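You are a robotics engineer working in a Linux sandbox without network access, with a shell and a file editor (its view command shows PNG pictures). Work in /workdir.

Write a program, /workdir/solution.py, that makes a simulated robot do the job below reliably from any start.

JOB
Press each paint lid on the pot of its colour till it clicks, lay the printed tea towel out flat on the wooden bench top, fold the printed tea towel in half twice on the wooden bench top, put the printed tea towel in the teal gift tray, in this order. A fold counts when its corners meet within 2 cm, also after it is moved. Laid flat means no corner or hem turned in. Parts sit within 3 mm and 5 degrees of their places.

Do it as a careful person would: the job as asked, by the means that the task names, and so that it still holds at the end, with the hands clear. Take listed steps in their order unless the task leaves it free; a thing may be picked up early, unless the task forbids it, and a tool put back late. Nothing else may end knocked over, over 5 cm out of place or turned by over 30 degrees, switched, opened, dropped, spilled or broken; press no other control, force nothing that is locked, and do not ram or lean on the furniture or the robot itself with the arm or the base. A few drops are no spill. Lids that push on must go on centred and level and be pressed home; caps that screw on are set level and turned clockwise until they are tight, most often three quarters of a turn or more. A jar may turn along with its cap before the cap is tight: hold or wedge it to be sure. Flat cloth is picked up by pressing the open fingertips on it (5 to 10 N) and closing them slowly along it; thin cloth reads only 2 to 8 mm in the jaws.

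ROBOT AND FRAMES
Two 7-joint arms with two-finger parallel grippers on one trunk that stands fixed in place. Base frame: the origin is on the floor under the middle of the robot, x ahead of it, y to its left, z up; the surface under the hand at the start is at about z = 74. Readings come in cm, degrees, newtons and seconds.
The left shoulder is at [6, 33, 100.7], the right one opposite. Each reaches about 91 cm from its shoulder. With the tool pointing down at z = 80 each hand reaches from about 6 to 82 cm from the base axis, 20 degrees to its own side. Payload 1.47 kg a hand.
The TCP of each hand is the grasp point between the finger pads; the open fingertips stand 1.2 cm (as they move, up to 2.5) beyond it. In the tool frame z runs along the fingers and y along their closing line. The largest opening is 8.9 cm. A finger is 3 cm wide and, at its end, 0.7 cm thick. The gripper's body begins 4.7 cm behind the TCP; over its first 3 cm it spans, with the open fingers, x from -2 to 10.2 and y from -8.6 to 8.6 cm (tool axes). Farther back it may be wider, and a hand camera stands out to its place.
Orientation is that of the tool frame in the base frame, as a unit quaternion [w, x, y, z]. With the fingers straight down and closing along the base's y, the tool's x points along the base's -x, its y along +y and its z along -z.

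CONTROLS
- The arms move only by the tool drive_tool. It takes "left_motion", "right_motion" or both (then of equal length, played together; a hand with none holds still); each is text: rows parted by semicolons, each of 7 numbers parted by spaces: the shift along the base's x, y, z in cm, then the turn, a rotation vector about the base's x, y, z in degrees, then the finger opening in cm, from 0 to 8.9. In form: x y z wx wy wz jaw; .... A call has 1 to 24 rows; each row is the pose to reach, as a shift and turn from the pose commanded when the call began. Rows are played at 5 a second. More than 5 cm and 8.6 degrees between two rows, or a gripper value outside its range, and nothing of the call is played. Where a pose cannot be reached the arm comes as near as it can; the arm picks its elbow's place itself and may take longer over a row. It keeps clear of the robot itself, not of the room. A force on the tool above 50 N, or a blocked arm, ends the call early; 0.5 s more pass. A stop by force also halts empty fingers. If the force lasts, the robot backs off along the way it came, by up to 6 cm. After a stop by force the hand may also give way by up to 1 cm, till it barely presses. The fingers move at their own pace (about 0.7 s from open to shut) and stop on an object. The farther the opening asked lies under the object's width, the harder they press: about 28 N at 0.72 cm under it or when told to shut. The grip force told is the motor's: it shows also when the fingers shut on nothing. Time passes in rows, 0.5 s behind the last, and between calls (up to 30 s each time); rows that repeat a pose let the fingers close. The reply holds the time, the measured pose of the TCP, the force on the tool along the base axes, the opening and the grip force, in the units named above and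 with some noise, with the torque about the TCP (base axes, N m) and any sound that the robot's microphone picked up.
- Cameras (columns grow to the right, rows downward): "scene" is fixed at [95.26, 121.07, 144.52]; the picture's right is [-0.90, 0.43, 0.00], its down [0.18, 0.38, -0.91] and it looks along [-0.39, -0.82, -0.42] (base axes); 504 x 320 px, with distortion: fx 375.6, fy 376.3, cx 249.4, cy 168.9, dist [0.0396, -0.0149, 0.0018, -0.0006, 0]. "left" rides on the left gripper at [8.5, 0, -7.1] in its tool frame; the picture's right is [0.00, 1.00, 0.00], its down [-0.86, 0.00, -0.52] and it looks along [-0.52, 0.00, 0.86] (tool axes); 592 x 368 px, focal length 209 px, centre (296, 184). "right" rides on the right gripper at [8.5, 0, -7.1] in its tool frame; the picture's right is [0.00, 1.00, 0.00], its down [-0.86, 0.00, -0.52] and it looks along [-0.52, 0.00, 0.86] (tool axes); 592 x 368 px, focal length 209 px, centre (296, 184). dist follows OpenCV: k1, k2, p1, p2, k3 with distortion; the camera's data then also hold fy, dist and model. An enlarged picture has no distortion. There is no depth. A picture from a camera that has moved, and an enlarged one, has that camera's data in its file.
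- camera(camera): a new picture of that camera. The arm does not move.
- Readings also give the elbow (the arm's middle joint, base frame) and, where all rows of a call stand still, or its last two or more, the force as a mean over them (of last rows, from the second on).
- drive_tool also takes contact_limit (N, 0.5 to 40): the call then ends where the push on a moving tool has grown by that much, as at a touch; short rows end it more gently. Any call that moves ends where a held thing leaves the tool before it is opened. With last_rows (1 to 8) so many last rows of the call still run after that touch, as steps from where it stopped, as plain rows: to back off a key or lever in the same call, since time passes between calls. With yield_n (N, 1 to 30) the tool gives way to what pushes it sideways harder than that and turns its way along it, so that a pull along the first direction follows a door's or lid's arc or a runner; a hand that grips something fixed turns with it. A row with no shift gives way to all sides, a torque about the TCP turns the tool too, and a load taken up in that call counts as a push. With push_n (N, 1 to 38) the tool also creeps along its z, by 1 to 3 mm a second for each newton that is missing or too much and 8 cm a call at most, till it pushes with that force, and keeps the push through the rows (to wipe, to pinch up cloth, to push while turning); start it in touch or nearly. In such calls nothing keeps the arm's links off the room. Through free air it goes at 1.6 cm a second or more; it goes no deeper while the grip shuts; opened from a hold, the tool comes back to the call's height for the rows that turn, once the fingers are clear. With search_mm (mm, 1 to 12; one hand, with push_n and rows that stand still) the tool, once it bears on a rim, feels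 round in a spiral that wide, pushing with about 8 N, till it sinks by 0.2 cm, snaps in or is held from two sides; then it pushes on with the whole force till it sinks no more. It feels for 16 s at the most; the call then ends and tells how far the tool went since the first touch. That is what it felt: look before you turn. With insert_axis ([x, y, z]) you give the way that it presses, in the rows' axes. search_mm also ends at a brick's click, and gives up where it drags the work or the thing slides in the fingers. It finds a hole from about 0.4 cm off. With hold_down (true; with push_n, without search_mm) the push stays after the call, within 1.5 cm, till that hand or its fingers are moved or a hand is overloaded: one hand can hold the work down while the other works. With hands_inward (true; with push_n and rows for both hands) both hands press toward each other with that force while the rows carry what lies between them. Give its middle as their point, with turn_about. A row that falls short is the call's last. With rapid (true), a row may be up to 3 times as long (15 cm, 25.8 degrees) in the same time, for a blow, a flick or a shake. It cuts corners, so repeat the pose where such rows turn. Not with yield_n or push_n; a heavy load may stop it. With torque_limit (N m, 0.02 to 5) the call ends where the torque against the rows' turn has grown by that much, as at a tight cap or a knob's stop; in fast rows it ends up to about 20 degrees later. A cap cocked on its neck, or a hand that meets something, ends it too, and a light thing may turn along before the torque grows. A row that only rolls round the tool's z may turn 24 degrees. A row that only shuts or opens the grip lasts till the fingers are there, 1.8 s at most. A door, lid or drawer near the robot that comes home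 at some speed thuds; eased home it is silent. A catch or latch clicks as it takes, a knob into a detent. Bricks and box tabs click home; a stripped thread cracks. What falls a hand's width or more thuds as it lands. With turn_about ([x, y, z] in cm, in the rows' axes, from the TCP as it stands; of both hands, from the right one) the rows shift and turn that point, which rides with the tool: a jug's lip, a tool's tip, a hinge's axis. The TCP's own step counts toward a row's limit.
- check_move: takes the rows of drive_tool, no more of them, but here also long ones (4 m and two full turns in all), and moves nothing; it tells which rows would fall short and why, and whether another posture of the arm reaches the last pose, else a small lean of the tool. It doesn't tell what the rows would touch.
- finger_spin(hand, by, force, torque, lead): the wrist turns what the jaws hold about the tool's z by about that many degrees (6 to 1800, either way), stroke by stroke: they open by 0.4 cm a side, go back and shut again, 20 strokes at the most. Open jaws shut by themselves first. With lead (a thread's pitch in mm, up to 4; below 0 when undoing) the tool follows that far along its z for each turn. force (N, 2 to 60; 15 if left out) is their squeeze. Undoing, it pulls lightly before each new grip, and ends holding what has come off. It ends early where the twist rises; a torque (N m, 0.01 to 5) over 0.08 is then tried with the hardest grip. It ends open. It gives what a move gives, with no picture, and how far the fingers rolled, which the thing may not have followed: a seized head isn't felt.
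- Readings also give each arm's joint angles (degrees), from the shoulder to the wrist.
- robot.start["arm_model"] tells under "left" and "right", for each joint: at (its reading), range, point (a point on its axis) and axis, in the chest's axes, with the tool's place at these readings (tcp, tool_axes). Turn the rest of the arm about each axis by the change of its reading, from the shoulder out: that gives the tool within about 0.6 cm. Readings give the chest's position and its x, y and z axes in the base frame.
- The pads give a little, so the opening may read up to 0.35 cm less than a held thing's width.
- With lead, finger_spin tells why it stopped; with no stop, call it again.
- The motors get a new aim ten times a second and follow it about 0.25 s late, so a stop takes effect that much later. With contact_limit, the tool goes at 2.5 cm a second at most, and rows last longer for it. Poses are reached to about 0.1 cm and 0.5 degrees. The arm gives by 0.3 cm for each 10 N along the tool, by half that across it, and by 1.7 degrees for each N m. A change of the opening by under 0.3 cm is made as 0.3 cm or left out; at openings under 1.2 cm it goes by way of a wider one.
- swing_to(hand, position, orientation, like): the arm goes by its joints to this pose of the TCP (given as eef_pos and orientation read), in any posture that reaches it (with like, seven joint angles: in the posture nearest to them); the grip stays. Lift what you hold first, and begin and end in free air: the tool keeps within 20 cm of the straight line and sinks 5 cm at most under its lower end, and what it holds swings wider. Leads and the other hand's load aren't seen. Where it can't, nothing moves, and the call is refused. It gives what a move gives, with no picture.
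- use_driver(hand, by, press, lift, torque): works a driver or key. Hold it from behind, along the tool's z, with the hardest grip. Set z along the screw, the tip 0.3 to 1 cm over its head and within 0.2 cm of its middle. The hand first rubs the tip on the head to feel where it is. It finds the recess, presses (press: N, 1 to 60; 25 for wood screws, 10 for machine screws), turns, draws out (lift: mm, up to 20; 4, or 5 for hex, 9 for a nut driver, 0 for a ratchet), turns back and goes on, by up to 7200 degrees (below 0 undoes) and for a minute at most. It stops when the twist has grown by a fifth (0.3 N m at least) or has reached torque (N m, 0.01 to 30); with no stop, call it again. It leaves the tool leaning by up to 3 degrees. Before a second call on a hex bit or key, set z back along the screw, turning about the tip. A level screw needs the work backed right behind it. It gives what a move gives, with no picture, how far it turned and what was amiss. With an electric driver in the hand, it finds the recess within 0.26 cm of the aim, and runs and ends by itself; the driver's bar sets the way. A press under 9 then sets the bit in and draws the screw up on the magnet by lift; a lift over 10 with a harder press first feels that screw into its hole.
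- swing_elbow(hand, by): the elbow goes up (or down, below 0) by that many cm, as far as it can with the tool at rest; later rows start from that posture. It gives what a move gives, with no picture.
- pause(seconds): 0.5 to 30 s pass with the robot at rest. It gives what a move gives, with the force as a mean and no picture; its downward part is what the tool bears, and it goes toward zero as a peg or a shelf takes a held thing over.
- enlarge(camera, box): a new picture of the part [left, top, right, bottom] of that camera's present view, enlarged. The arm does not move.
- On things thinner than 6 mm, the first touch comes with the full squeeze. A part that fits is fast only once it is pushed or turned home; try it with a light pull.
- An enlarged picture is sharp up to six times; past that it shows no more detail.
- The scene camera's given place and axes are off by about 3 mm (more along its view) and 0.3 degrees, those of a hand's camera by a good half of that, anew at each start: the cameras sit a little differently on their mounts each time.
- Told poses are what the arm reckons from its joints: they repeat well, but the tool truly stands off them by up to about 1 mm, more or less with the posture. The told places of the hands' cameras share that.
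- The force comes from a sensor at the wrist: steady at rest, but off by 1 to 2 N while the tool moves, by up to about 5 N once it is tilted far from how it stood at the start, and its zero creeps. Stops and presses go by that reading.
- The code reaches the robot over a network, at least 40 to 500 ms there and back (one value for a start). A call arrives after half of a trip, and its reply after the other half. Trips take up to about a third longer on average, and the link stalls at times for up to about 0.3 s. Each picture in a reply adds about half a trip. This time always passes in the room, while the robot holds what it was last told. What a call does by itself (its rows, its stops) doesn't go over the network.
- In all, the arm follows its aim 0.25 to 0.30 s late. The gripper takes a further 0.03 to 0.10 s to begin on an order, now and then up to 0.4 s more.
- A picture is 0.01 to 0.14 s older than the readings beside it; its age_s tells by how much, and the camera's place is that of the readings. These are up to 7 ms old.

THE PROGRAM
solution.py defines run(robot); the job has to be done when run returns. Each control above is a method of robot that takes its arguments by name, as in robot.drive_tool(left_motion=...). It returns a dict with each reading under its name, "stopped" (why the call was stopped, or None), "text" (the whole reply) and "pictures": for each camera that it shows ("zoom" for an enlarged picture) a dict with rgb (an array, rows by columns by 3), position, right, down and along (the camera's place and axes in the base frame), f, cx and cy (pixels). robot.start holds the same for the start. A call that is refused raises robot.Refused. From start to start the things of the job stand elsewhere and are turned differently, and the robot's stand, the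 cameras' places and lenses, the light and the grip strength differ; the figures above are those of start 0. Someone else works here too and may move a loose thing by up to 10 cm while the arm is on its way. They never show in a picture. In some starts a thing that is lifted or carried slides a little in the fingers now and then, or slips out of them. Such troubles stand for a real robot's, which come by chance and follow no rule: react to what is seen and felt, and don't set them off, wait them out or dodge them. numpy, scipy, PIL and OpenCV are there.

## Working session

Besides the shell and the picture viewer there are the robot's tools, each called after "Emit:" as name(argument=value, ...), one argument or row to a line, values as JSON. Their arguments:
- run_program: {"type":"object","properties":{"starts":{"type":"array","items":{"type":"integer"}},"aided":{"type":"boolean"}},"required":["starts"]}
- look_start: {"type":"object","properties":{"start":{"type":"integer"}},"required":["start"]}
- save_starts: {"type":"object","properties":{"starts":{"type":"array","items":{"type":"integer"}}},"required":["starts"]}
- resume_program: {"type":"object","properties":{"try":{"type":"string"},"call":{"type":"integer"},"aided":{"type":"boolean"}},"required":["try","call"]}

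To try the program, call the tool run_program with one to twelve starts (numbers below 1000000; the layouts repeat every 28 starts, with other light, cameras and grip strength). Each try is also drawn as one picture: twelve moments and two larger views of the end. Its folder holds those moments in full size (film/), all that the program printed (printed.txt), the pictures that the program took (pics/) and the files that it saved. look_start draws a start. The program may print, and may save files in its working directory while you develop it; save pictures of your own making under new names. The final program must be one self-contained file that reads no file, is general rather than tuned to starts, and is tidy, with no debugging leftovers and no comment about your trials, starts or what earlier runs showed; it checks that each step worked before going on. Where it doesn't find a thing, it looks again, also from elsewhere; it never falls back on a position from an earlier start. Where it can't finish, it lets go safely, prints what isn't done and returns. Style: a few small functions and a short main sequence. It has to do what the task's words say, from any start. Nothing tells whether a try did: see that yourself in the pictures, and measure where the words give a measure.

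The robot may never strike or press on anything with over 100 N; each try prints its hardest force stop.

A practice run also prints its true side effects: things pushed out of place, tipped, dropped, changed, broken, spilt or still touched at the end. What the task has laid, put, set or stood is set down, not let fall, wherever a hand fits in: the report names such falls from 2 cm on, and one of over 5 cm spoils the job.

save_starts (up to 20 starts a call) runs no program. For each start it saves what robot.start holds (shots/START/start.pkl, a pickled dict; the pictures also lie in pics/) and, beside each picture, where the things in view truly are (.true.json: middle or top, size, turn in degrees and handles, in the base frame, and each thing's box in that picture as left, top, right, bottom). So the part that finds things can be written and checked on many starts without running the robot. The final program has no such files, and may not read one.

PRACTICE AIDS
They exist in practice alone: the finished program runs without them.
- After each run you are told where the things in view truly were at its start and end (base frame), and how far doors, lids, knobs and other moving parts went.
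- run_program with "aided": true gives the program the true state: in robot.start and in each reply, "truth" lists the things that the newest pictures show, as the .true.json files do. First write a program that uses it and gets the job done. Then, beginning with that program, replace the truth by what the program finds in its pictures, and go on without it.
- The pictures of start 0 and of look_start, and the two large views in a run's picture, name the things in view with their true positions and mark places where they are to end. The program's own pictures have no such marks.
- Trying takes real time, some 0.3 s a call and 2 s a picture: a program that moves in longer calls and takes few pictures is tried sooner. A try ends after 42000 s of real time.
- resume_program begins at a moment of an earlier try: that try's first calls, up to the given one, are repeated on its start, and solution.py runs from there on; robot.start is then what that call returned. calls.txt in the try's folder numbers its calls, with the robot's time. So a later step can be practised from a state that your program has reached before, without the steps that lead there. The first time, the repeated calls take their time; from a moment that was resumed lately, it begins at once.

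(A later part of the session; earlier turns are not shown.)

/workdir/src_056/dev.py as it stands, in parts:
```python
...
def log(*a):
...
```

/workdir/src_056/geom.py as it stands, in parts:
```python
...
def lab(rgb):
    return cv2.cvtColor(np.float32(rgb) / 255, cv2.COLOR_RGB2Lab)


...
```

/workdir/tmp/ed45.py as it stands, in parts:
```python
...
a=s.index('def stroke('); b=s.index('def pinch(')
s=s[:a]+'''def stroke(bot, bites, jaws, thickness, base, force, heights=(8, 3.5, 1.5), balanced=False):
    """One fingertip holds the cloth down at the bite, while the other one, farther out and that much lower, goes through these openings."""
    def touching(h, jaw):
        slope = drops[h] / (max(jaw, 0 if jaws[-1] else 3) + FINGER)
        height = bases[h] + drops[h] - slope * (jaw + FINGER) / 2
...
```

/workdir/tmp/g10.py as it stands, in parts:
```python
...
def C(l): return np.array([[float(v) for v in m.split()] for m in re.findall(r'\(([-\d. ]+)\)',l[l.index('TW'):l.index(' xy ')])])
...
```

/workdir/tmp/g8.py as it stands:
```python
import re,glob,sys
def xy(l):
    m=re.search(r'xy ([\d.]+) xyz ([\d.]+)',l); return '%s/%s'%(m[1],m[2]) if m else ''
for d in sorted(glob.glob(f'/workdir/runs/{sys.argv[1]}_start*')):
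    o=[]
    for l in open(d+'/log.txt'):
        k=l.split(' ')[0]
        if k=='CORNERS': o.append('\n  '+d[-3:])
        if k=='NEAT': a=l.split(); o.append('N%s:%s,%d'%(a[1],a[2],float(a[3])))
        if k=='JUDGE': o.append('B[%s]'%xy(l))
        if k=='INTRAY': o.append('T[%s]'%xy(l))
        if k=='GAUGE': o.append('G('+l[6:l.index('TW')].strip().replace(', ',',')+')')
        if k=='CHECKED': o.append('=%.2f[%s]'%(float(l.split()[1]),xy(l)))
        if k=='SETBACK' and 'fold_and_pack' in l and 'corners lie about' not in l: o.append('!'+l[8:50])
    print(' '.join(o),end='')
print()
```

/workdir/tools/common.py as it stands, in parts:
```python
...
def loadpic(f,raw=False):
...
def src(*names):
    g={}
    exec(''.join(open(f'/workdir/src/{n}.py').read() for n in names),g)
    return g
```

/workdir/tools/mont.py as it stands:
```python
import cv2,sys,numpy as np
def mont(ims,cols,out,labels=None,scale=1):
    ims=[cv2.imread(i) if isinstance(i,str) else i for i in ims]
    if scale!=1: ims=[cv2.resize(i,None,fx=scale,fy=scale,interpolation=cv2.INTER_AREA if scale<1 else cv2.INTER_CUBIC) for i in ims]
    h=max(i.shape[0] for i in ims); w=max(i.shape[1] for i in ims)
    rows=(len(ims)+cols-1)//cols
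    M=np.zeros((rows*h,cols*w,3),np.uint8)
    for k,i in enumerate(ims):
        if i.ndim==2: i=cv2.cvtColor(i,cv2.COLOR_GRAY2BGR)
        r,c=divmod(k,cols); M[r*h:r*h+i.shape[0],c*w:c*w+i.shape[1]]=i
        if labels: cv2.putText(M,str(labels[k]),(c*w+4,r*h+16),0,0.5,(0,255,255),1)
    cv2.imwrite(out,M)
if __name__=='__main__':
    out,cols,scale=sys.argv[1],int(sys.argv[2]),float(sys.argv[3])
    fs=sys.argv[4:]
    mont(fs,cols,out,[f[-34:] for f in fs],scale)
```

```bash
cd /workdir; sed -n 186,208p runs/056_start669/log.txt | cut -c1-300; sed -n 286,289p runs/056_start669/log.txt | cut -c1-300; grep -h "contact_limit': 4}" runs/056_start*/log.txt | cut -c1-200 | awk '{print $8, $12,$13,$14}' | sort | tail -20
```

```text
#156 [243] t=220.0  r n=1 [40.8, -46.69, 75.16, 91.3, 0.08, -0.08] F[0.0, -0.7, 0.2] w3.99 j7=85 |   
#157 [244] t=220.8  r n=1 [40.78, -46.7, 75.77, 91.3, 0.08, -0.08] F[0.1, -0.8, 0.2] w3.99 j7=83 |   
#158 [246] t=221.9  r n=2 [40.79, -46.63, 80.76, 91.46, 0.08, 0.08] F[0.1, -0.6, 0.3] w3.99 j7=82 |   
#159 [251] t=225.0  r n=12 [67.99, -44.3, 85.14, 179.31, 0.12, 0.11] F[-0.1, -0.9, 0.0] w3.99 j7=14 |   
#160 [251] PIC 15 right [176, 115, 416, 264] [[81.1, 53.1, 74.1], [73.6, 52.7, 74.1], [77.7, 48.5, 74.8], [79.5, 52.5, 75.3]] 0.21 80.3
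RIMFIT black [67.63, -44.3, 78.41, 0.0, 0.0] 0.75 black
INHAND black [-0.16, -0.03, 0.4, -8.81, -1.33] 0.8700000047683716 {'name': 'black paint lid', 'centre': [68.0, -44.3, 85.3], 'size': [4.1, 4.1, 1.2], 'yaw': 169.0, 'tilt': 22, 'foot_top_z': [83.9, 86.8]}
#161 [254] t=226.7  r n=4 [67.84, -44.27, 78.93, 179.31, 0.23, 0.11] F[2.5, -0.7, 1.3] w3.99 j7=15 |   
#162 [255] t=227.5  r n=1 [67.73, -44.31, 78.9, 179.31, 0.23, -0.0] F[2.3, -1.4, 0.4] w3.99 j7=15 |   
#163 [257] t=228.3  r n=1 [67.73, -44.18, 78.9, 179.31, -0.46, 0.0] F[1.5, -1.3, 0.6] w3.99 j7=15 |   
#164 [258] t=229.1  r n=1 [67.81, -44.24, 78.91, 179.31, 0.11, -0.0] F[0.0, -0.5, 0.2] w3.99 j7=16 |   
#165 [259] t=229.9  r n=1 [67.72, -44.29, 78.91, 179.31, 0.11, -0.0] F[-0.1, -0.5, 0.3] w3.99 j7=16 |   
#166 [263] t=232.7  r n=11 [67.84, -44.31, 78.22, 179.31, -0.35, -0.34] F[0.5, -0.5, 0.8] w3.99 j7=16 | {'contact_limit': 3} stopped in row 11 (right hand): the force on the tool changed by as much as was asked; the commanded pose now lies on the row's line, as far along as the tool g 
SET [0.05, -0.05, 0.31, 0.0, -0.35, -0.34]
SEATED True [0.05, -0.05, 0.31, 0.0, -0.35, -0.34]
#167 [264] t=233.7  r n=1 [67.84, -44.31, 78.22, 179.31, -0.35, -0.34] F[0.0, -0.4, 0.2] w4.72 j7=16 |   
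#168 [265] t=234.7  r n=2 [67.85, -44.27, 80.75, 179.31, -0.23, -0.34] F[0.3, -0.7, 0.1] w4.72 j7=15 |   
#169 [266] t=235.9  r n=1 [67.84, -44.26, 80.71, 179.31, -0.23, -0.34] F[0.0, -0.4, 0.3] w0.00 j7=15 |   
#170 [266] t=236.9  r n=2 [66.98, -44.32, 80.39, 179.31, -0.23, 0.35] F[0.3, -0.9, 0.4] w0.00 j7=15 |   
#171 [268] t=238.9  r n=9 [67.0, -44.31, 79.51, 179.31, -0.23, 0.35] F[0.0, -0.7, 0.5] w0.00 j7=16 | {'contact_limit': 4} stopped in row 7 (right hand): the force on the tool changed by as much as was asked; the commanded pose now lies on the row's line, as far along as the tool go 
#172 [269] t=240.1  r n=3 [67.04, -44.32, 83.53, 179.2, -0.11, 0.34] F[0.1, -0.7, 0.2] w0.00 j7=14 |   
#173 [270] t=241.4  r n=1 [67.58, -44.29, 86.28, 178.74, 0.23, -0.12] F[0.3, -0.6, 0.4] w5.35 j7=14 |   
#174 [270] PIC 16 right [176, 115, 416, 264] [[81.1, 53.1, 74.1], [73.6, 52.7, 74.1], [77.7, 48.5, 74.8], [79.5, 52.5, 75.3]] 0.21 80.3
#238 [399] t=365.8  r n=5 [50.92, 1.5, 78.56, 179.89, 0.11, -0.11] F[0.2, -0.3, 0.5] w5.39 j7=29 |   
#239 [401] t=369.0  r n=14 [50.92, 1.56, 73.78, 180.0, 0.11, -0.11] F[0.0, -1.3, 0.9] w5.39 j7=28 | {'contact_limit': 3.5} stopped in row 13 (right hand): the force on the tool changed by as much as was asked; the commanded pose now lies on the row's line, as far along as the tool g 
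#240 [402] t=369.8  r n=1 [50.92, 1.57, 73.79, 180.0, 0.11, -0.11] F[0.1, -1.2, 0.6] w5.39 j7=28 |   
SETBACK black the fingers did not get the lid
78.72, F[0.1, -0.2, 1.1]
78.72, F[0.2, -0.1, 0.4]
78.72, F[0.3, 0.2, 0.7]
78.73, F[-0.1, 0.0, 0.5]
78.73, F[-0.3, -0.7, 0.0]
78.73, F[-0.6, -0.4, 0.7]
78.73, F[0.0, -0.4, 0.4]
78.73, F[0.0, 0.0, 0.8]
78.73, F[0.2, 0.4, 0.7]
78.74, F[-0.1, 0.0, 0.9]
78.74, F[-0.5, 0.2, 0.9]
78.74, F[0.2, 0.1, 0.2]
78.75, F[-0.1, 0.4, 0.9]
78.75, F[-0.2, 0.0, 0.5]
78.75, F[0.1, 0.4, 0.8]
78.76, F[-0.1, 0.3, 0.6]
78.76, F[-0.4, 0.4, 0.7]
78.76, F[0.2, 0.2, 0.9]
78.78, F[0.3, 0.1, 0.7]
79.51, F[0.0, -0.7, 0.5]
```

```bash
cd /workdir; cat tmp/g13.py; cat tmp/g10.py; python tmp/g8.py 056 | cut -c1-220
```

```text
import re,glob,sys,numpy as np,ast
sys.path.insert(0,'tmp'); from g10 import C
np.set_printoptions(precision=1,suppress=True,linewidth=200)
for r in sys.argv[1:]:
    R=[]
    for d in sorted(glob.glob(f'/workdir/runs/{r}_start*')):
        L=open(d+'/log.txt').read().split('\n'); order=None
        for i,l in enumerate(L):
            if l.startswith('VIEW_flat'):
                c=C(l); near=np.argsort(c[:,0]); T=near[:2]; B=near[2:]
                T=T[np.argsort(c[T,1])]; B=B[np.argsort(c[B,1])]; order=[B[0],T[0],T[1],B[1]]
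            if l.startswith('HUNG'):
                P=lambda s:np.array(ast.literal_eval(re.search(r'l n=\d+ (\[[^]]*\])',s)[1]))
                g=P([x for x in L[:i] if ' l n=' in x][-1]); h=C(l)[order]
                j=next((k for k in range(i,len(L)) if L[k].startswith('INTRAY')),None)
                if j is None: continue
                ms=[P(x) for x in L[i:j] if ' l n=' in x]; low=next((m for m in ms if m[2]<76.2),ms[0]); t=C(L[j])[order]
                tray=ast.literal_eval(re.search(r'\[[^]]*\]',L[j])[0])
                if np.ptp(t[:,0])>6: continue
                hang=g[2]-74-h[:,2]; R.append(np.r_[hang,t[:,0]-low[0],h[:,0]-g[0],t[:,0]-tray[0]])
                print(r,d[-3:],'hang',hang,'dx',h[:,0]-g[0],'landed',t[:,0]-low[0],'z',t[:,2],'lean',low[4:])
    R=np.array(R); np.set_printoptions(precision=2); print('mean hang',R[:,:4].mean(0),'landed',R[:,4:8].mean(0),'dx',R[:,8:12].mean(0),'hang-landed',(R[:,:4]-R[:,4:8]).mean(0),(R[:,:4]-R[:,4:8]).std(0),'in tray',R[:,12:].mean(0)); np.set_printoptions(precision=1)
# stages of the transfer: bench -> hung -> tray, per layer (L1..L4), hem and selvedge way
import re,glob,sys,numpy as np,pickle
np.set_printoptions(precision=2,suppress=True,linewidth=200)
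def C(l): return np.array([[float(v) for v in m.split()] for m in re.findall(r'\(([-\d. ]+)\)',l[l.index('TW'):l.index(' xy ')])])
def load(r):
    rows=[]
    for d in sorted(glob.glob(f'/workdir/runs/{r}_start*')):
        order=None; cur={}
        for l in open(d+'/log.txt'):
            k=l.split(' ')[0]
            if 'TW (' not in l: continue
            if k=='VIEW_flat':
                c=C(l); near=np.argsort(c[:,0]); T=near[:2]; B=near[2:]
                T=T[np.argsort(c[T,1])]; B=B[np.argsort(c[B,1])]; order=[B[0],T[0],T[1],B[1]]; cur={'name':d[-12:-9]+'_'+d[-3:]}
            if order is None: continue
            if k=='JUDGE': cur['J']=C(l)[order]
            if k=='ENDS' and l.split()[1]=='4' and 'B' not in cur: cur['B']=C(l)[order]
            if k=='ENDS' and l.split()[1]=='4': cur['n']=cur.get('n',0)+1
            if k=='HUNG': cur['H']=C(l)[order]; cur['w']=[float(v) for v in l.split()[1:3]]
            if k=='INTRAY' and 'B' in cur and 'H' in cur and 'T' not in cur:
                cur['T']=C(l)[order]; rows.append(cur)
    out=[]
    for c in rows:
        b,h,t=c['B'],c['H'],c['T']
        B=np.c_[b[:,0],-b[:,1]]; H=np.c_[h[:,1],-h[:,2]]; T=np.c_[t[:,1],t[:,0]]
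        B,H,T=(a-a.mean(0) for a in (B,H,T))
        if abs(T).max()<5 and abs(B).max()<3 and abs(H).max()<5: out.append((B,H,T,c))
    return out
if __name__=='__main__':
  for r in sys.argv[1:]:
    o=load(r)
    if not o: print(r,'none'); continue
    B,H,T=(np.array([x[i] for x in o]) for i in range(3))
    print(r,len(o))
    for n,a in(('bench',B),('hung-bench',H-B),('tray-hung',T-H),('tray-bench',T-B),('tray',T)):
        print('  %-11s hem'%n,a[...,0].mean(0),a[...,0].std(0),'sel',a[...,1].mean(0),a[...,1].std(0),'fan %.2f+-%.2f'%((a[:,0,1]-a[:,3,1]).mean(),(a[:,0,1]-a[:,3,1]).std()))

  645 N2:8,906 N4:4,473 B[4.5/4.6] =3.55[4.6/4.7] 
  645 N2:8,895 N4:4,466 B[0.9/2.0] G([1.3,1.24] 0.15 [0.06,-0.25] 1.8) =1.80[1.0/1.6] T[2.4/2.7] N4:4,467 G([2.0,1.6] 0.11 [-0.11,-0.18] 2.56) =2.56[2.2/2.4]
  646 N2:8,904 N4:4,463 B[1.8/1.9] =3.18[1.9/2.0] 
  646 N2:8,893 N4:4,494 =4.00[8.3/8.3]
  648 N2:8,904 N4:4,443 B[2.1/2.3] =3.61[2.3/2.3] 
  648 N2:8,912 N4:4,448 B[2.1/2.3] G([1.33,1.8] 0.15 [0.4,0.17] 2.3) =2.30[2.1/2.2] T[2.2/2.2] N4:4,445 G([1.33,1.7] 0.11 [-0.08,-0.26] 2.16) =2.16[2.4/2.4]
  650 N2:8,900 N4:4,471 B[3.3/3.4] G([1.31,2.58] 0.12 [0.03,0.26] 2.9) =2.90[3.0/3.2] T[3.2/3.3] N4:4,458 G([2.2,2.0] 0.11 [0.09,0.01] 2.97) =2.97[3.1/3.1]
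  651 N2:8,906 N4:4,470 B[1.8/2.9] G([1.3,1.48] 0.12 [0.13,-0.05] 1.97) =1.97[2.5/2.8] T[2.6/2.9] N4:4,460 =4.71[2.8/3.1]
  653 N2:8,901 N4:4,468 B[1.4/1.7] G([1.0,1.5] 0.14 [0.29,0.11] 1.8) =1.80[1.5/1.7] T[2.9/3.2] N4:4,462 G([1.91,1.8] 0.07 [-0.16,-0.13] 2.63) =2.63[3.3/3.5]
  655 N2:8,871 N4:3,451 =4.00[1.6/1.8] 
  655 N2:8,881 N4:4,455 B[2.1/2.2] G([1.4,1.8] 0.19 [0.05,0.03] 2.28) =3.00[2.2/2.2] T[22.9/22.9] N4:4,526 =4.00[22.9/22.9]
  657 N2:8,864 N4:4,468 B[2.9/3.0] G([1.53,1.91] 0.15 [-0.06,0.2] 2.45) =2.45[2.9/3.0] T[2.8/3.1] N4:4,466 =3.04[2.9/3.0]
  659 N2:8,902 N4:4,461 B[1.6/1.6] G([1.6,1.56] 0.12 [0.28,-0.32] 2.24) =2.24[1.6/1.6] T[3.9/3.9] N4:4,465 =4.10[3.9/4.0] 
  659 N2:8,883 N4:4,450 B[1.7/1.8] =4.63[1.8/1.9] 
  659 N2:8,882 N4:4,452 B[2.1/2.6] G([1.3,1.33] 0.12 [0.2,-0.21] 1.86) =1.86[2.1/2.6] T[3.2/3.3] N4:4,468 =3.94[3.2/3.3]
  662 N2:8,882 N4:4,455 B[0.9/0.9] G([0.92,0.8] 0.13 [0.16,0.14] 1.22) =1.22[0.7/0.8] T[2.0/2.0] N4:4,456 G([2.58,0.93] 0.1 [-0.21,-0.19] 2.75) =2.75[2.3/2.3]
  663 N2:8,884 N4:4,459 B[3.2/3.2] G([1.7,1.33] 0.16 [0.15,0.15] 2.16) =2.16[3.1/3.1] T[3.4/3.6] N4:4,472 =3.73[3.5/3.6] 
  663 N2:8,898 N4:4,460 B[2.5/2.7] G([1.35,1.72] 0.17 [0.14,-0.07] 2.19) =3.00[2.7/2.7] T[3.3/3.3] N4:4,462 =3.45[3.4/3.4] 
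  663 N2:8,883 N4:4,462 B[2.6/2.7] G([1.48,1.4] 0.17 [0.2,-0.12] 2.04) =3.00[2.4/2.5] !the fingers did not get the whole edge ['f
  669 N2:8,918 N4:4,468 B[1.3/1.3] G([0.93,1.2] 0.12 [0.14,-0.09] 1.52) =1.52[1.4/1.4] T[2.4/2.4] N4:4,454 G([2.09,1.67] 0.13 [-0.02,0.45] 2.77) =2.77[2.5/2.5] 
  669 N2:8,903 N4:4,476 B[3.8/3.9] =3.35[3.9/3.9] 
  669 N2:8,917 N4:4,470 B[1.7/2.0] G([1.6,1.56] 0.11 [0.1,-0.02] 2.23) =2.23[2.0/2.1] T[2.7/2.9] N4:4,476 =3.06[2.8/2.8]
```

```bash
cd /workdir; cat > tmp/l3.py <<'E'
import re,glob,ast,numpy as np
R=[]
for d in sorted(glob.glob('runs/05[3456]_start*')):
    last=None
    for l in open(d+'/log.txt'):
        if l.startswith(('LIDFIT','INHAND')) and '{' in l:
            v=ast.literal_eval(re.search(r'\[[^]]*\]',l)[0]); t=ast.literal_eval(l[l.index('{'):])
            x=(np.hypot(v[3],v[4]),t['tilt'])
            if l.startswith('LIDFIT'): last=x
            elif last: R.append((*last,*x,d[5:],l.split()[1]))
for r in R:
    if r[3]<170 and (r[0]>7 or r[1]>3 or r[2]>6 or r[3]>3): print('%5.1f %3d | %5.1f %3d'%r[:4],*r[4:])
print(len(R))
E
python tmp/l3.py | sort -k2,2n | head -70; python tmp/g13.py 053 056 | cut -c1-200
```

```text
  0.4   0 |   4.4   5 053_start619 blue
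  0.4   0 |  21.3 169 053_start632 red
  0.6   0 |  11.2  10 056_start648 orange
  1.2   0 |  21.5   0 055_start602 yellow
  1.6   0 |  20.0   1 054_start631 red
  2.2   0 |   7.0   7 056_start657 yellow
  2.6   0 |  20.3   0 053_start622 yellow
  4.6   0 |   6.8   8 055_start601 yellow
  8.5   0 |   0.5   0 056_start648 blue
 32.2   0 |   1.2   1 055_start604 black
 32.5   0 |   0.9   1 053_start635 green
 32.7   0 |   0.4   0 053_start618 red
 32.8   0 |   0.8   0 054_start634 orange
 32.8   0 |   2.2   0 053_start616 red
 32.9   0 |   0.4   0 053_start634 orange
 33.0   0 |   0.4   1 054_start619 green
 33.6   0 |   0.7   0 054_start623 red
 33.8   0 |   0.6   0 054_start622 red
389
 13.7  14 |  14.5  14 055_start602 yellow
 14.3  15 |   1.5  15 055_start605 black
 14.5  15 |  14.4  15 054_start623 black
 14.8  15 |  13.7  15 056_start651 black
 15.4  15 |  14.7  15 055_start604 black
 15.4  15 |  14.9  16 053_start632 black
 13.8  16 |  12.0  13 056_start655 blue
 15.5  16 |  14.9  16 053_start634 green
 15.6  16 |  14.2  16 056_start655 yellow
 15.9  16 |  15.1  17 054_start634 green
 16.2  16 |  16.6  17 056_start662 green
 16.3  16 |  15.9  17 055_start606 green
 16.4  17 |  16.9  18 053_start627 yellow
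 16.5  17 |  16.8  18 054_start627 yellow
 17.3  17 |  16.5  18 054_start627 blue
 17.3  17 |  17.0  19 053_start627 blue
 19.1  20 |  19.2  20 053_start618 red
 19.2  20 |  18.8  20 054_start618 red
 19.2  20 |  19.1  20 056_start646 red
 20.8  22 |  19.2  20 056_start655 red
 21.2  22 |  20.7  22 054_start627 red
 21.5  22 |  20.1  21 054_start616 black
 21.6  22 |   5.4  22 053_start616 black
 21.7  22 |  21.9  22 055_start608 orange
 21.9  22 |   8.9  22 056_start669 black
 15.8  23 |  20.9  21 055_start608 green
 20.0  24 |  24.7  24 055_start610 yellow
 20.8  26 |  25.6  26 054_start639 orange
 21.4  26 |  26.7  26 053_start639 orange
 28.5  30 |  29.6  36 055_start604 blue
 34.9  90 |  11.3  90 055_start613 orange
 35.9  90 |   7.6  90 055_start613 orange
 27.6  95 |   7.2  94 055_start613 black
 30.3  95 |   2.7  95 055_start613 black
 44.8  95 |  11.0  93 055_start613 orange
 48.8  95 |  14.4  92 055_start613 orange
 34.0 145 |  24.6 145 055_start611 orange
053 616 hang [15.8 12.9 13.3 12.5] dx [ 0.6 -0.5  1.   2. ] landed [11.2 10.9 11.1 11.7] z [0.8 0.5 0.6 0.9] lean [-0.1  0.4]
053 618 hang [13.5 13.6 13.2 11.5] dx [-0.7 -0.7  0.6  1.2] landed [11.  12.5 12.6 11.3] z [0.5 0.5 1.4 2.2] lean [-0.1  0.1]
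053 619 hang [15.2 15.4 14.  12.6] dx [ 0.3  0.2 -0.4  1.8] landed [10.3 10.4  9.7 11.8] z [0.8 0.8 0.8 0.5] lean [ 0.2 -0.2]
053 619 hang [13.3 13.1 13.6 12.5] dx [1.5 1.4 0.8 2.3] landed [12.  12.1 13.4 12.5] z [1.3 1.2 0.5 2.6] lean [ 0.1 -0.1]
053 622 hang [17.2 15.7 15.1 11.8] dx [1.2 1.4 2.  1.9] landed [ 9.9 10.1 11.8 11.4] z [0.8 0.5 0.5 1.7] lean [0.2 0.3]
053 622 hang [13.3 13.2 13.  11.9] dx [0.4 0.6 0.4 0.4] landed [10.9 12.2 12.9 12.1] z [0.5 0.6 0.5 0.5] lean [ 0.2 -0.1]
053 622 hang [12.4 12.7 12.9 11.5] dx [0.5 1.  0.3 1.2] landed [ 9.7 11.2 12.  11.1] z [0.7 0.7 0.5 0.9] lean [-0.2  0.5]
053 625 hang [14.9 14.8 14.7 12.7] dx [-0.6 -0.   0.5  0.9] landed [ 8.9 10.7 11.8 11.6] z [0.5 0.5 0.5 0.6] lean [0.5 0.2]
053 625 hang [12.8 13.1 12.8 10.6] dx [-0.9 -0.5 -0.2 -0.1] landed [10.2 11.3 11.4 10. ] z [1.  0.6 1.3 1.7] lean [ 0.2 -0.1]
053 626 hang [13.1 12.4 11.7 11.3] dx [0.4 0.5 1.2 2.8] landed [11.2 10.8 11.5 11.5] z [0.5 0.5 0.8 1.7] lean [ 0.2 -0.2]
053 627 hang [11.5 11.9 12.7 10.9] dx [-0.8  0.2  1.   2.5] landed [ 9.  10.  12.5 11.2] z [0.5 0.6 0.5 0.8] lean [-0.1 -0.2]
053 631 hang [14.  13.3 14.7 11.9] dx [2.3 1.9 1.7 1.6] landed [10.  10.3 12.  11.7] z [1.4 1.2 0.8 1.2] lean [ 0.2 -0.1]
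053 631 hang [15.  14.6 11.8 11.8] dx [-0.   1.2  0.3  1.4] landed [10.6 11.6 10.7 11.8] z [0.5 0.5 0.8 1.1] lean [0.  0.2]
053 632 hang [13.4 13.  13.3 11.7] dx [-0.1  0.7  1.2  2.1] landed [11.3 11.7 12.6 11.7] z [1.1 0.9 1.2 2. ] lean [-0.2 -0.1]
053 632 hang [12.7 12.2 12.2 11.6] dx [-1.  -1.   0.9  1.7] landed [ 9.  11.6 11.8 11.6] z [0.6 0.5 1.  1.6] lean [ 0.1 -0.2]
053 639 hang [16.  15.3 14.  12.6] dx [-0.4  1.5  1.   1.4] landed [ 9.6 10.1 10.4 10.5] z [0.5 1.1 0.6 2.4] lean [0. 0.]
mean hang [14.01 13.58 13.32 11.85] landed [10.3  11.09 11.76 11.47] dx [0.16 0.48 0.75 1.56] hang-landed [3.72 2.49 1.56 0.38] [1.7  1.59 1.34 0.57] in tray [6.83 7.63 8.3  8.  ]
056 645 hang [16.1 16.  15.3 13. ] dx [-1.1 -0.9  1.2  2.1] landed [14.2 14.3 13.8 12. ] z [0.5 0.6 1.4 1.9] lean [ 0.2 -0.2]
056 648 hang [14.9 15.3 13.2 15. ] dx [-1.2  0.4  1.6  1.5] landed [13.8 14.5 13.1 14.9] z [0.5 1.1 1.2 1.3] lean [0.  0.2]
056 650 hang [15.7 15.6 15.5 13.8] dx [0.4 1.8 2.3 2.4] landed [14.7 15.1 15.  13.6] z [0.5 0.9 1.6 1.8] lean [ 0.1 -0.2]
056 651 hang [15.4 16.  15.5 12.6] dx [0.2 0.1 1.  2.2] landed [13.8 14.5 14.3 11.9] z [0.5 0.6 0.7 1.9] lean [0.3 0. ]
056 653 hang [16.2 14.3 14.8 13. ] dx [-0.5 -0.4  0.2  1.9] landed [14.5 13.2 14.  12.2] z [0.5 0.7 0.8 1.7] lean [ 0.6 -0.1]
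056 657 hang [15.9 15.9 14.5 13.9] dx [-2.5 -0.4 -0.8  1.9] landed [14.4 14.8 14.2 13.9] z [0.9 1.1 1.2 2.3] lean [0.2 0.3]
056 659 hang [15.8 14.9 15.1 12.7] dx [-1.7  0.5  0.   2.1] landed [14.9 14.3 14.7 12.7] z [0.5 0.9 0.5 0.9] lean [ 0.2 -0. ]
056 659 hang [14.1 14.4 13.7 12. ] dx [-1.   0.7  2.2  1.3] landed [14.7 14.  13.4 12.1] z [0.5 1.  2.4 1.4] lean [ 0.2 -0.2]
056 662 hang [16.1 15.1 14.7 13.3] dx [0.5 1.  1.6 1.4] landed [15.1 14.6 14.5 13.3] z [1.2 1.3 1.4 1.4] lean [-0.2  0. ]
056 663 hang [16.4 16.1 14.2 12.6] dx [-0.7 -0.5  0.3  1.7] landed [14.  13.8 12.2 10.9] z [0.9 1.2 0.9 2.1] lean [0.7 0.1]
056 663 hang [16.3 16.8 14.9 13.8] dx [-0.2 -0.5  0.1  2.8] landed [14.6 15.3 13.3 13.5] z [0.9 1.  0.8 1.4] lean [ 0.6 -0.1]
056 669 hang [14.2 14.5 14.7 12.9] dx [0.5 1.8 2.  1.6] landed [13.4 14.1 14.6 12.8] z [0.5 0.8 0.8 0.5] lean [0.1 0.1]
056 669 hang [17.4 17.3 17.2 14.6] dx [0.3 0.4 1.3 1.6] landed [16.4 16.4 16.4 14. ] z [0.6 0.8 1.5 1.8] lean [0.2 0.4]
mean hang [15.73 15.56 14.87 13.33] landed [14.5  14.53 14.13 12.91] dx [-0.55  0.3   0.99  1.88] hang-landed [1.23 1.02 0.75 0.42] [0.67 0.56 0.6  0.48] in tray [8.33 8.36 7.95 6.74]
```

```bash
cd /workdir; ls runs/056_start645 | head -8; ls runs/056_start645/pics | wc -l; ls runs/053_start616/pics | wc -l; cat tools/common.py | head -50; cat tools/im.py; grep -n -B1 -E "^OUTLINE|^INTRAY" runs/056_start645/log.txt | cut -c1-220 | tail -12
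```

```text
calls.txt
film
film.png
log.txt
pics
printed.txt
solution.py
truth000.json
240
294
import sys,json,glob,os,pickle,cv2,numpy as np
sys.path.insert(0,'/workdir/tools')
from mont import mont
import re
GAINS={}
def loadpic(f,raw=False):
    p=json.load(open(f[:-4]+'.json'))
    for k in ('position','right','down','along'): p[k]=np.array(p[k],float)
    p['rgb']=cv2.imread(f)[:,:,::-1].copy(); p['file']=f
    if not raw and '/runs/' in f and not f.endswith('scene.png'):
        d=os.path.dirname(os.path.dirname(f)); cam=f[:-4].split('_')[-1]
        if cam=='zoom':
            ps=[q for q in sorted(glob.glob(d+'/pics/*.png')) if not os.path.basename(q).startswith('000')]
            cam=re.search(r'PIC %d (\w+)'%ps.index(f),open(d+'/log.txt').read()).group(1)
        if cam!='scene':
            if (d,cam) not in GAINS: GAINS[d,cam]=src('base','geom')['white_balance'](loadpic(d+'/pics/000_%s.png'%cam,True))
            p['rgb']=np.uint8(np.minimum(p['rgb']*GAINS[d,cam],255))
    return p
def runpics(r):
    return [loadpic(f) for f in sorted(glob.glob(f'/workdir/runs/{r}/pics/*.png')) if not os.path.basename(f).startswith('000')]
def start(s): return pickle.load(open(f'/workdir/shots/{s}/start.pkl','rb'))
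def truth(s): return {t['name']:t for t in json.load(open(f'/workdir/shots/{s%28}/pics/000_scene.true.json'))['things']}
def src(*names):
    g={}
    exec(''.join(open(f'/workdir/src/{n}.py').read() for n in names),g)
    return g
# im.py cols scale RUN_startS:callnum,callnum[@l,t,r,b] ... -> tmp/a.png
import sys,glob; sys.path.insert(0,'/workdir/tools')
from common import *
ims=[];lab=[]
for a in sys.argv[3:]:
    a,*box=a.split('@'); d,ns=a.split(':')
    for n in ns.split(','):
        f=glob.glob(f'/workdir/runs/{d}/pics/{int(n):03d}_*.png')[0]
        im=cv2.imread(f)
        if box:
            l,t,r,b=map(int,box[0].split(',')); im=im[t:b,l:r]
        ims.append(im); lab.append(d[4:]+':'+n)
h=max(i.shape[0] for i in ims); w=max(i.shape[1] for i in ims)
ims=[cv2.resize(i,(w,h)) for i in ims]
mont(ims,int(sys.argv[1]),'/workdir/tmp/a.png',lab,float(sys.argv[2]))
--
932-#666 [4715] PIC 98 right [[64.0, -14.0, 74.8], [63.4, -13.6, 74.2], [63.9, -13.3, 74.1], [63.1, -13.6, 75.4]] 0.27 76.8
933:OUTLINE [64.07, -14.46] [0.2, -0.98] [0.98, 0.2] TW (64.0 -14.0 0.8) (63.4 -13.6 0.2) (63.9 -13.3 0.1) (63.1 -13.6 1.4) xy 1.0 xyz 1.6 open 0.27 top 2.8
--
985-#696 [5017] PIC 103 left [[52.4, 39.9, 75.4], [52.9, 39.2, 74.6], [52.8, 39.3, 74.5], [50.6, 39.7, 75.9]] 0.27 77.0
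986:INTRAY [45.02, 27.94] [44.77, 27.94] [19.16, 26.12] 467.87 TW (52.4 39.9 1.4) (52.9 39.2 0.6) (52.8 39.3 0.5) (50.6 39.7 1.9) xy 2.4 xyz 2.7 open 0.27 top 3.0
--
989-#698 [5020] PIC 104 left [[52.4, 39.9, 75.4], [52.9, 39.2, 74.6], [52.8, 39.3, 74.5], [50.6, 39.7, 75.9]] 0.27 77.0
990:OUTLINE [53.09, 40.26] [1.0, 0.01] [-0.01, 1.0] TW (52.4 39.9 1.4) (52.9 39.2 0.6) (52.8 39.3 0.5) (50.6 39.7 1.9) xy 2.4 xyz 2.7 open 0.27 top 3.0
--
1011-#717 [5138] PIC 105 left [[52.4, 39.9, 75.4], [52.9, 39.1, 74.6], [52.8, 39.3, 74.5], [50.8, 39.7, 75.6]] 0.26 77.0
1012:OUTLINE [52.98, 40.08] [1.0, 0.01] [-0.01, 1.0] TW (52.4 39.9 1.4) (52.9 39.1 0.6) (52.8 39.3 0.5) (50.8 39.7 1.6) xy 2.2 xyz 2.4 open 0.26 top 3.0
```

```bash
cd /workdir; cat > tmp/v1.py <<'E'
# montage of the close corner pictures (plan view), with the true corners
import sys,re,glob,ast; sys.path.insert(0,'tools'); sys.path.insert(0,'tmp')
from common import *
from g10 import C
G=src('base','geom','clothsee')
def samples(r,first=True):
    for d in sorted(glob.glob(f'/workdir/runs/{r}_start*')):
        L=open(d+'/log.txt').read().split('\n'); order=None; where=None
        for i,l in enumerate(L):
            if l.startswith('VIEW_flat'):
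                c=C(l); near=np.argsort(c[:,0]); T=near[:2]; B=near[2:]
                T=T[np.argsort(c[T,1])]; B=B[np.argsort(c[B,1])]; order=[B[0],T[0],T[1],B[1]]; flat=int(re.match(r'#(\d+)',L[i-1])[1]) if L[i-1][0]=='#' else None
            if l.startswith('JUDGE '): where='B'
            if l.startswith('INTRAY'): where='T'
            if l.startswith('OUTLINE') and where:
                n=int(re.match(r'#(\d+)',L[i-1])[1]); v=[np.array(ast.literal_eval(s)) for s in re.findall(r'\[[^]]*\]',l)[:3]]
                yield dict(d=d,n=n,where=where,corner=v[0],ways=np.array(v[1:]),c=C(l)[order],flat=flat,order=order)
                if first: where=None
if __name__=='__main__':
    ims=[];lab=[]
    for s in samples(sys.argv[1]):
        if s['where']!=sys.argv[2]: continue
        pic=loadpic(glob.glob(s['d']+'/pics/%03d_*.png'%s['n'])[0])
        px=G['project'](pic,np.r_[s['corner']-2*s['ways'].sum(0),74.8]).astype(int)
        im=pic['rgb'].copy(); k=2
        im=cv2.resize(im,None,fx=k,fy=k,interpolation=cv2.INTER_CUBIC)
        for j,c in enumerate(s['c']):
            q=(G['project'](pic,c+[0,0,74])+.5)*k
            cv2.circle(im,tuple(q.astype(int)),3,[(255,0,0),(0,200,0),(0,0,255),(255,0,255)][j],-1)
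        im=cv2.getRectSubPix(im,(330,330),tuple((px*k).astype(float)))
        ims.append(im[:,:,::-1]); lab.append(s['d'][-3:]+':%d'%s['n'])
    mont(ims[:15],5,'/workdir/tmp/a.png',lab,1)
E
python tmp/v1.py 056 T
```

```text
Traceback (most recent call last):
  File "/workdir/tmp/v1.py", line 23, in <module>
    pic=loadpic(glob.glob(s['d']+'/pics/%03d_*.png'%s['n'])[0])
                ~~~~~~~~~~~~~~~~~~~~~~~~~~~~~~~~~~~~~~~~~~~^^^
IndexError: list index out of range
```

View /workdir/tmp/a.png

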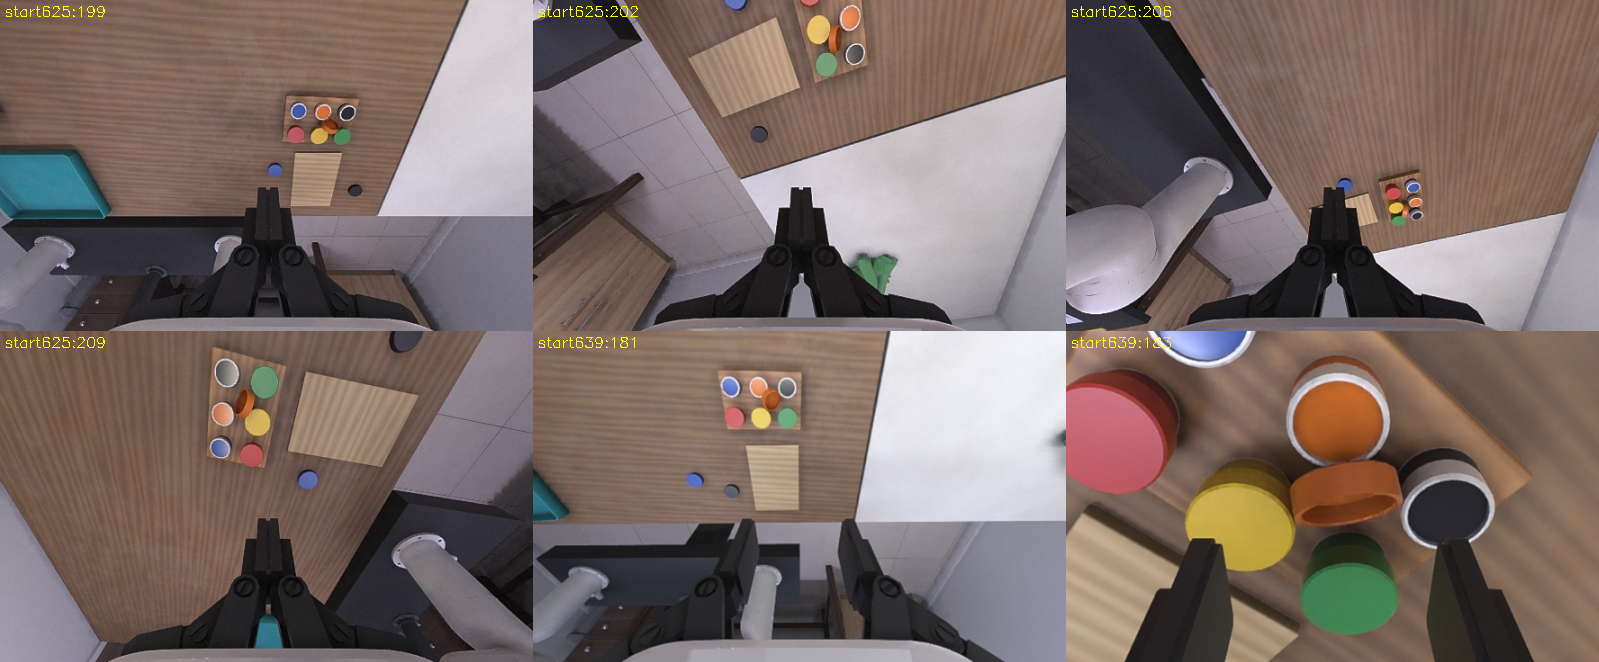

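```bash
cd /workdir; ls runs/056_start645/pics | tail -12; for d in runs/056_start* runs/053_start*; do echo $d $(ls $d/pics/*.png | wc -l) $(grep -c " PIC " $d/log.txt) $(ls $d/pics/*.png | tail -1 | xargs basename) $(grep " PIC " $d/log.txt | tail -1 | cut -c1-20); done; tail -3 runs/056_start645/calls.txt | cut -c1-200
```

```text
815_left.json
815_left.png
825_right.json
825_right.png
826_right.json
826_right.png
837_right.json
837_right.png
846_left.json
846_left.png
847_right.json
847_right.png
runs/056_start645 120 117 847_right.png #784 [5747] PIC 116
runs/056_start646 108 105 803_right.png #742 [5202] PIC 104
runs/056_start648 121 118 869_right.png #804 [5655] PIC 117
runs/056_start650 96 93 820_right.png #758 [5858] PIC 92 r
runs/056_start651 83 80 769_right.png #707 [5335] PIC 79 r
runs/056_start653 101 98 798_right.png #740 [5525] PIC 97 r
runs/056_start655 120 117 906_right.png #843 [5620] PIC 116
runs/056_start657 104 101 863_right.png #805 [5345] PIC 100
runs/056_start659 127 124 919_right.png #856 [6060] PIC 123
runs/056_start662 95 92 801_right.png #744 [5459] PIC 91 r
runs/056_start663 139 136 931_right.png #868 [5945] PIC 135
runs/056_start669 158 155 995_right.png #1009 [5858] PIC 154
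runs/053_start616 147 144 834_right.png #772 [5597] PIC 143
runs/053_start618 115 112 722_right.png #660 [5787] PIC 111
runs/053_start619 123 120 734_right.png #676 [5357] PIC 119
runs/053_start622 154 151 884_right.png #825 [6054] PIC 150
runs/053_start625 129 126 793_right.png #730 [6182] PIC 125
runs/053_start626 129 126 769_right.png #705 [5978] PIC 125
runs/053_start627 130 127 798_right.png #738 [5240] PIC 126
runs/053_start631 129 126 759_right.png #702 [5692] PIC 125
runs/053_start632 150 147 936_right.png #874 [6260] PIC 146
runs/053_start634 112 109 759_right.png #700 [5509] PIC 108
runs/053_start635 135 132 782_right.png #721 [5538] PIC 131
runs/053_start639 131 128 799_right.png #739 [5474] PIC 127
782 1406.5 s swing_elbow
783 1406.7 s camera
784 1407.2 s camera
```

```bash
cd /workdir; sed -i 's/n=int(re.match(r.#(\\d+).,L\[i-1\])\[1\]); v=/n=int(re.search(r"PIC (\\d+)",L[i-1])[1]); v=/; s/flat=int(re.match(r.#(\\d+).,L\[i-1\])\[1\]) if L\[i-1\]\[0\]==.#. else None/flat=int(re.search(r"PIC (\\d+)",L[i-1])[1]) if "PIC" in L[i-1] else None/' tmp/v1.py
python - <<'E'
s=open('/workdir/tmp/v1.py').read()
s=s.replace("pic=loadpic(glob.glob(s['d']+'/pics/%03d_*.png'%s['n'])[0])","pic=getpic(s['d'],s['n'])")
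s=s.replace("def samples(","def getpic(d,n):\n    fs=sorted((f for f in glob.glob(d+'/pics/*.png') if not os.path.basename(f).startswith('000')),key=lambda f:int(os.path.basename(f).split('_')[0]))\n    return loadpic(fs[n])\ndef samples(")
open('/workdir/tmp/v1.py','w').write(s)
E
rm tmp/a.png; python tmp/v1.py 056 T && ls -la tmp/a.png
```

```text
-rw-r--r-- 1 agent agent 1712673 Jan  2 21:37 tmp/a.png
```

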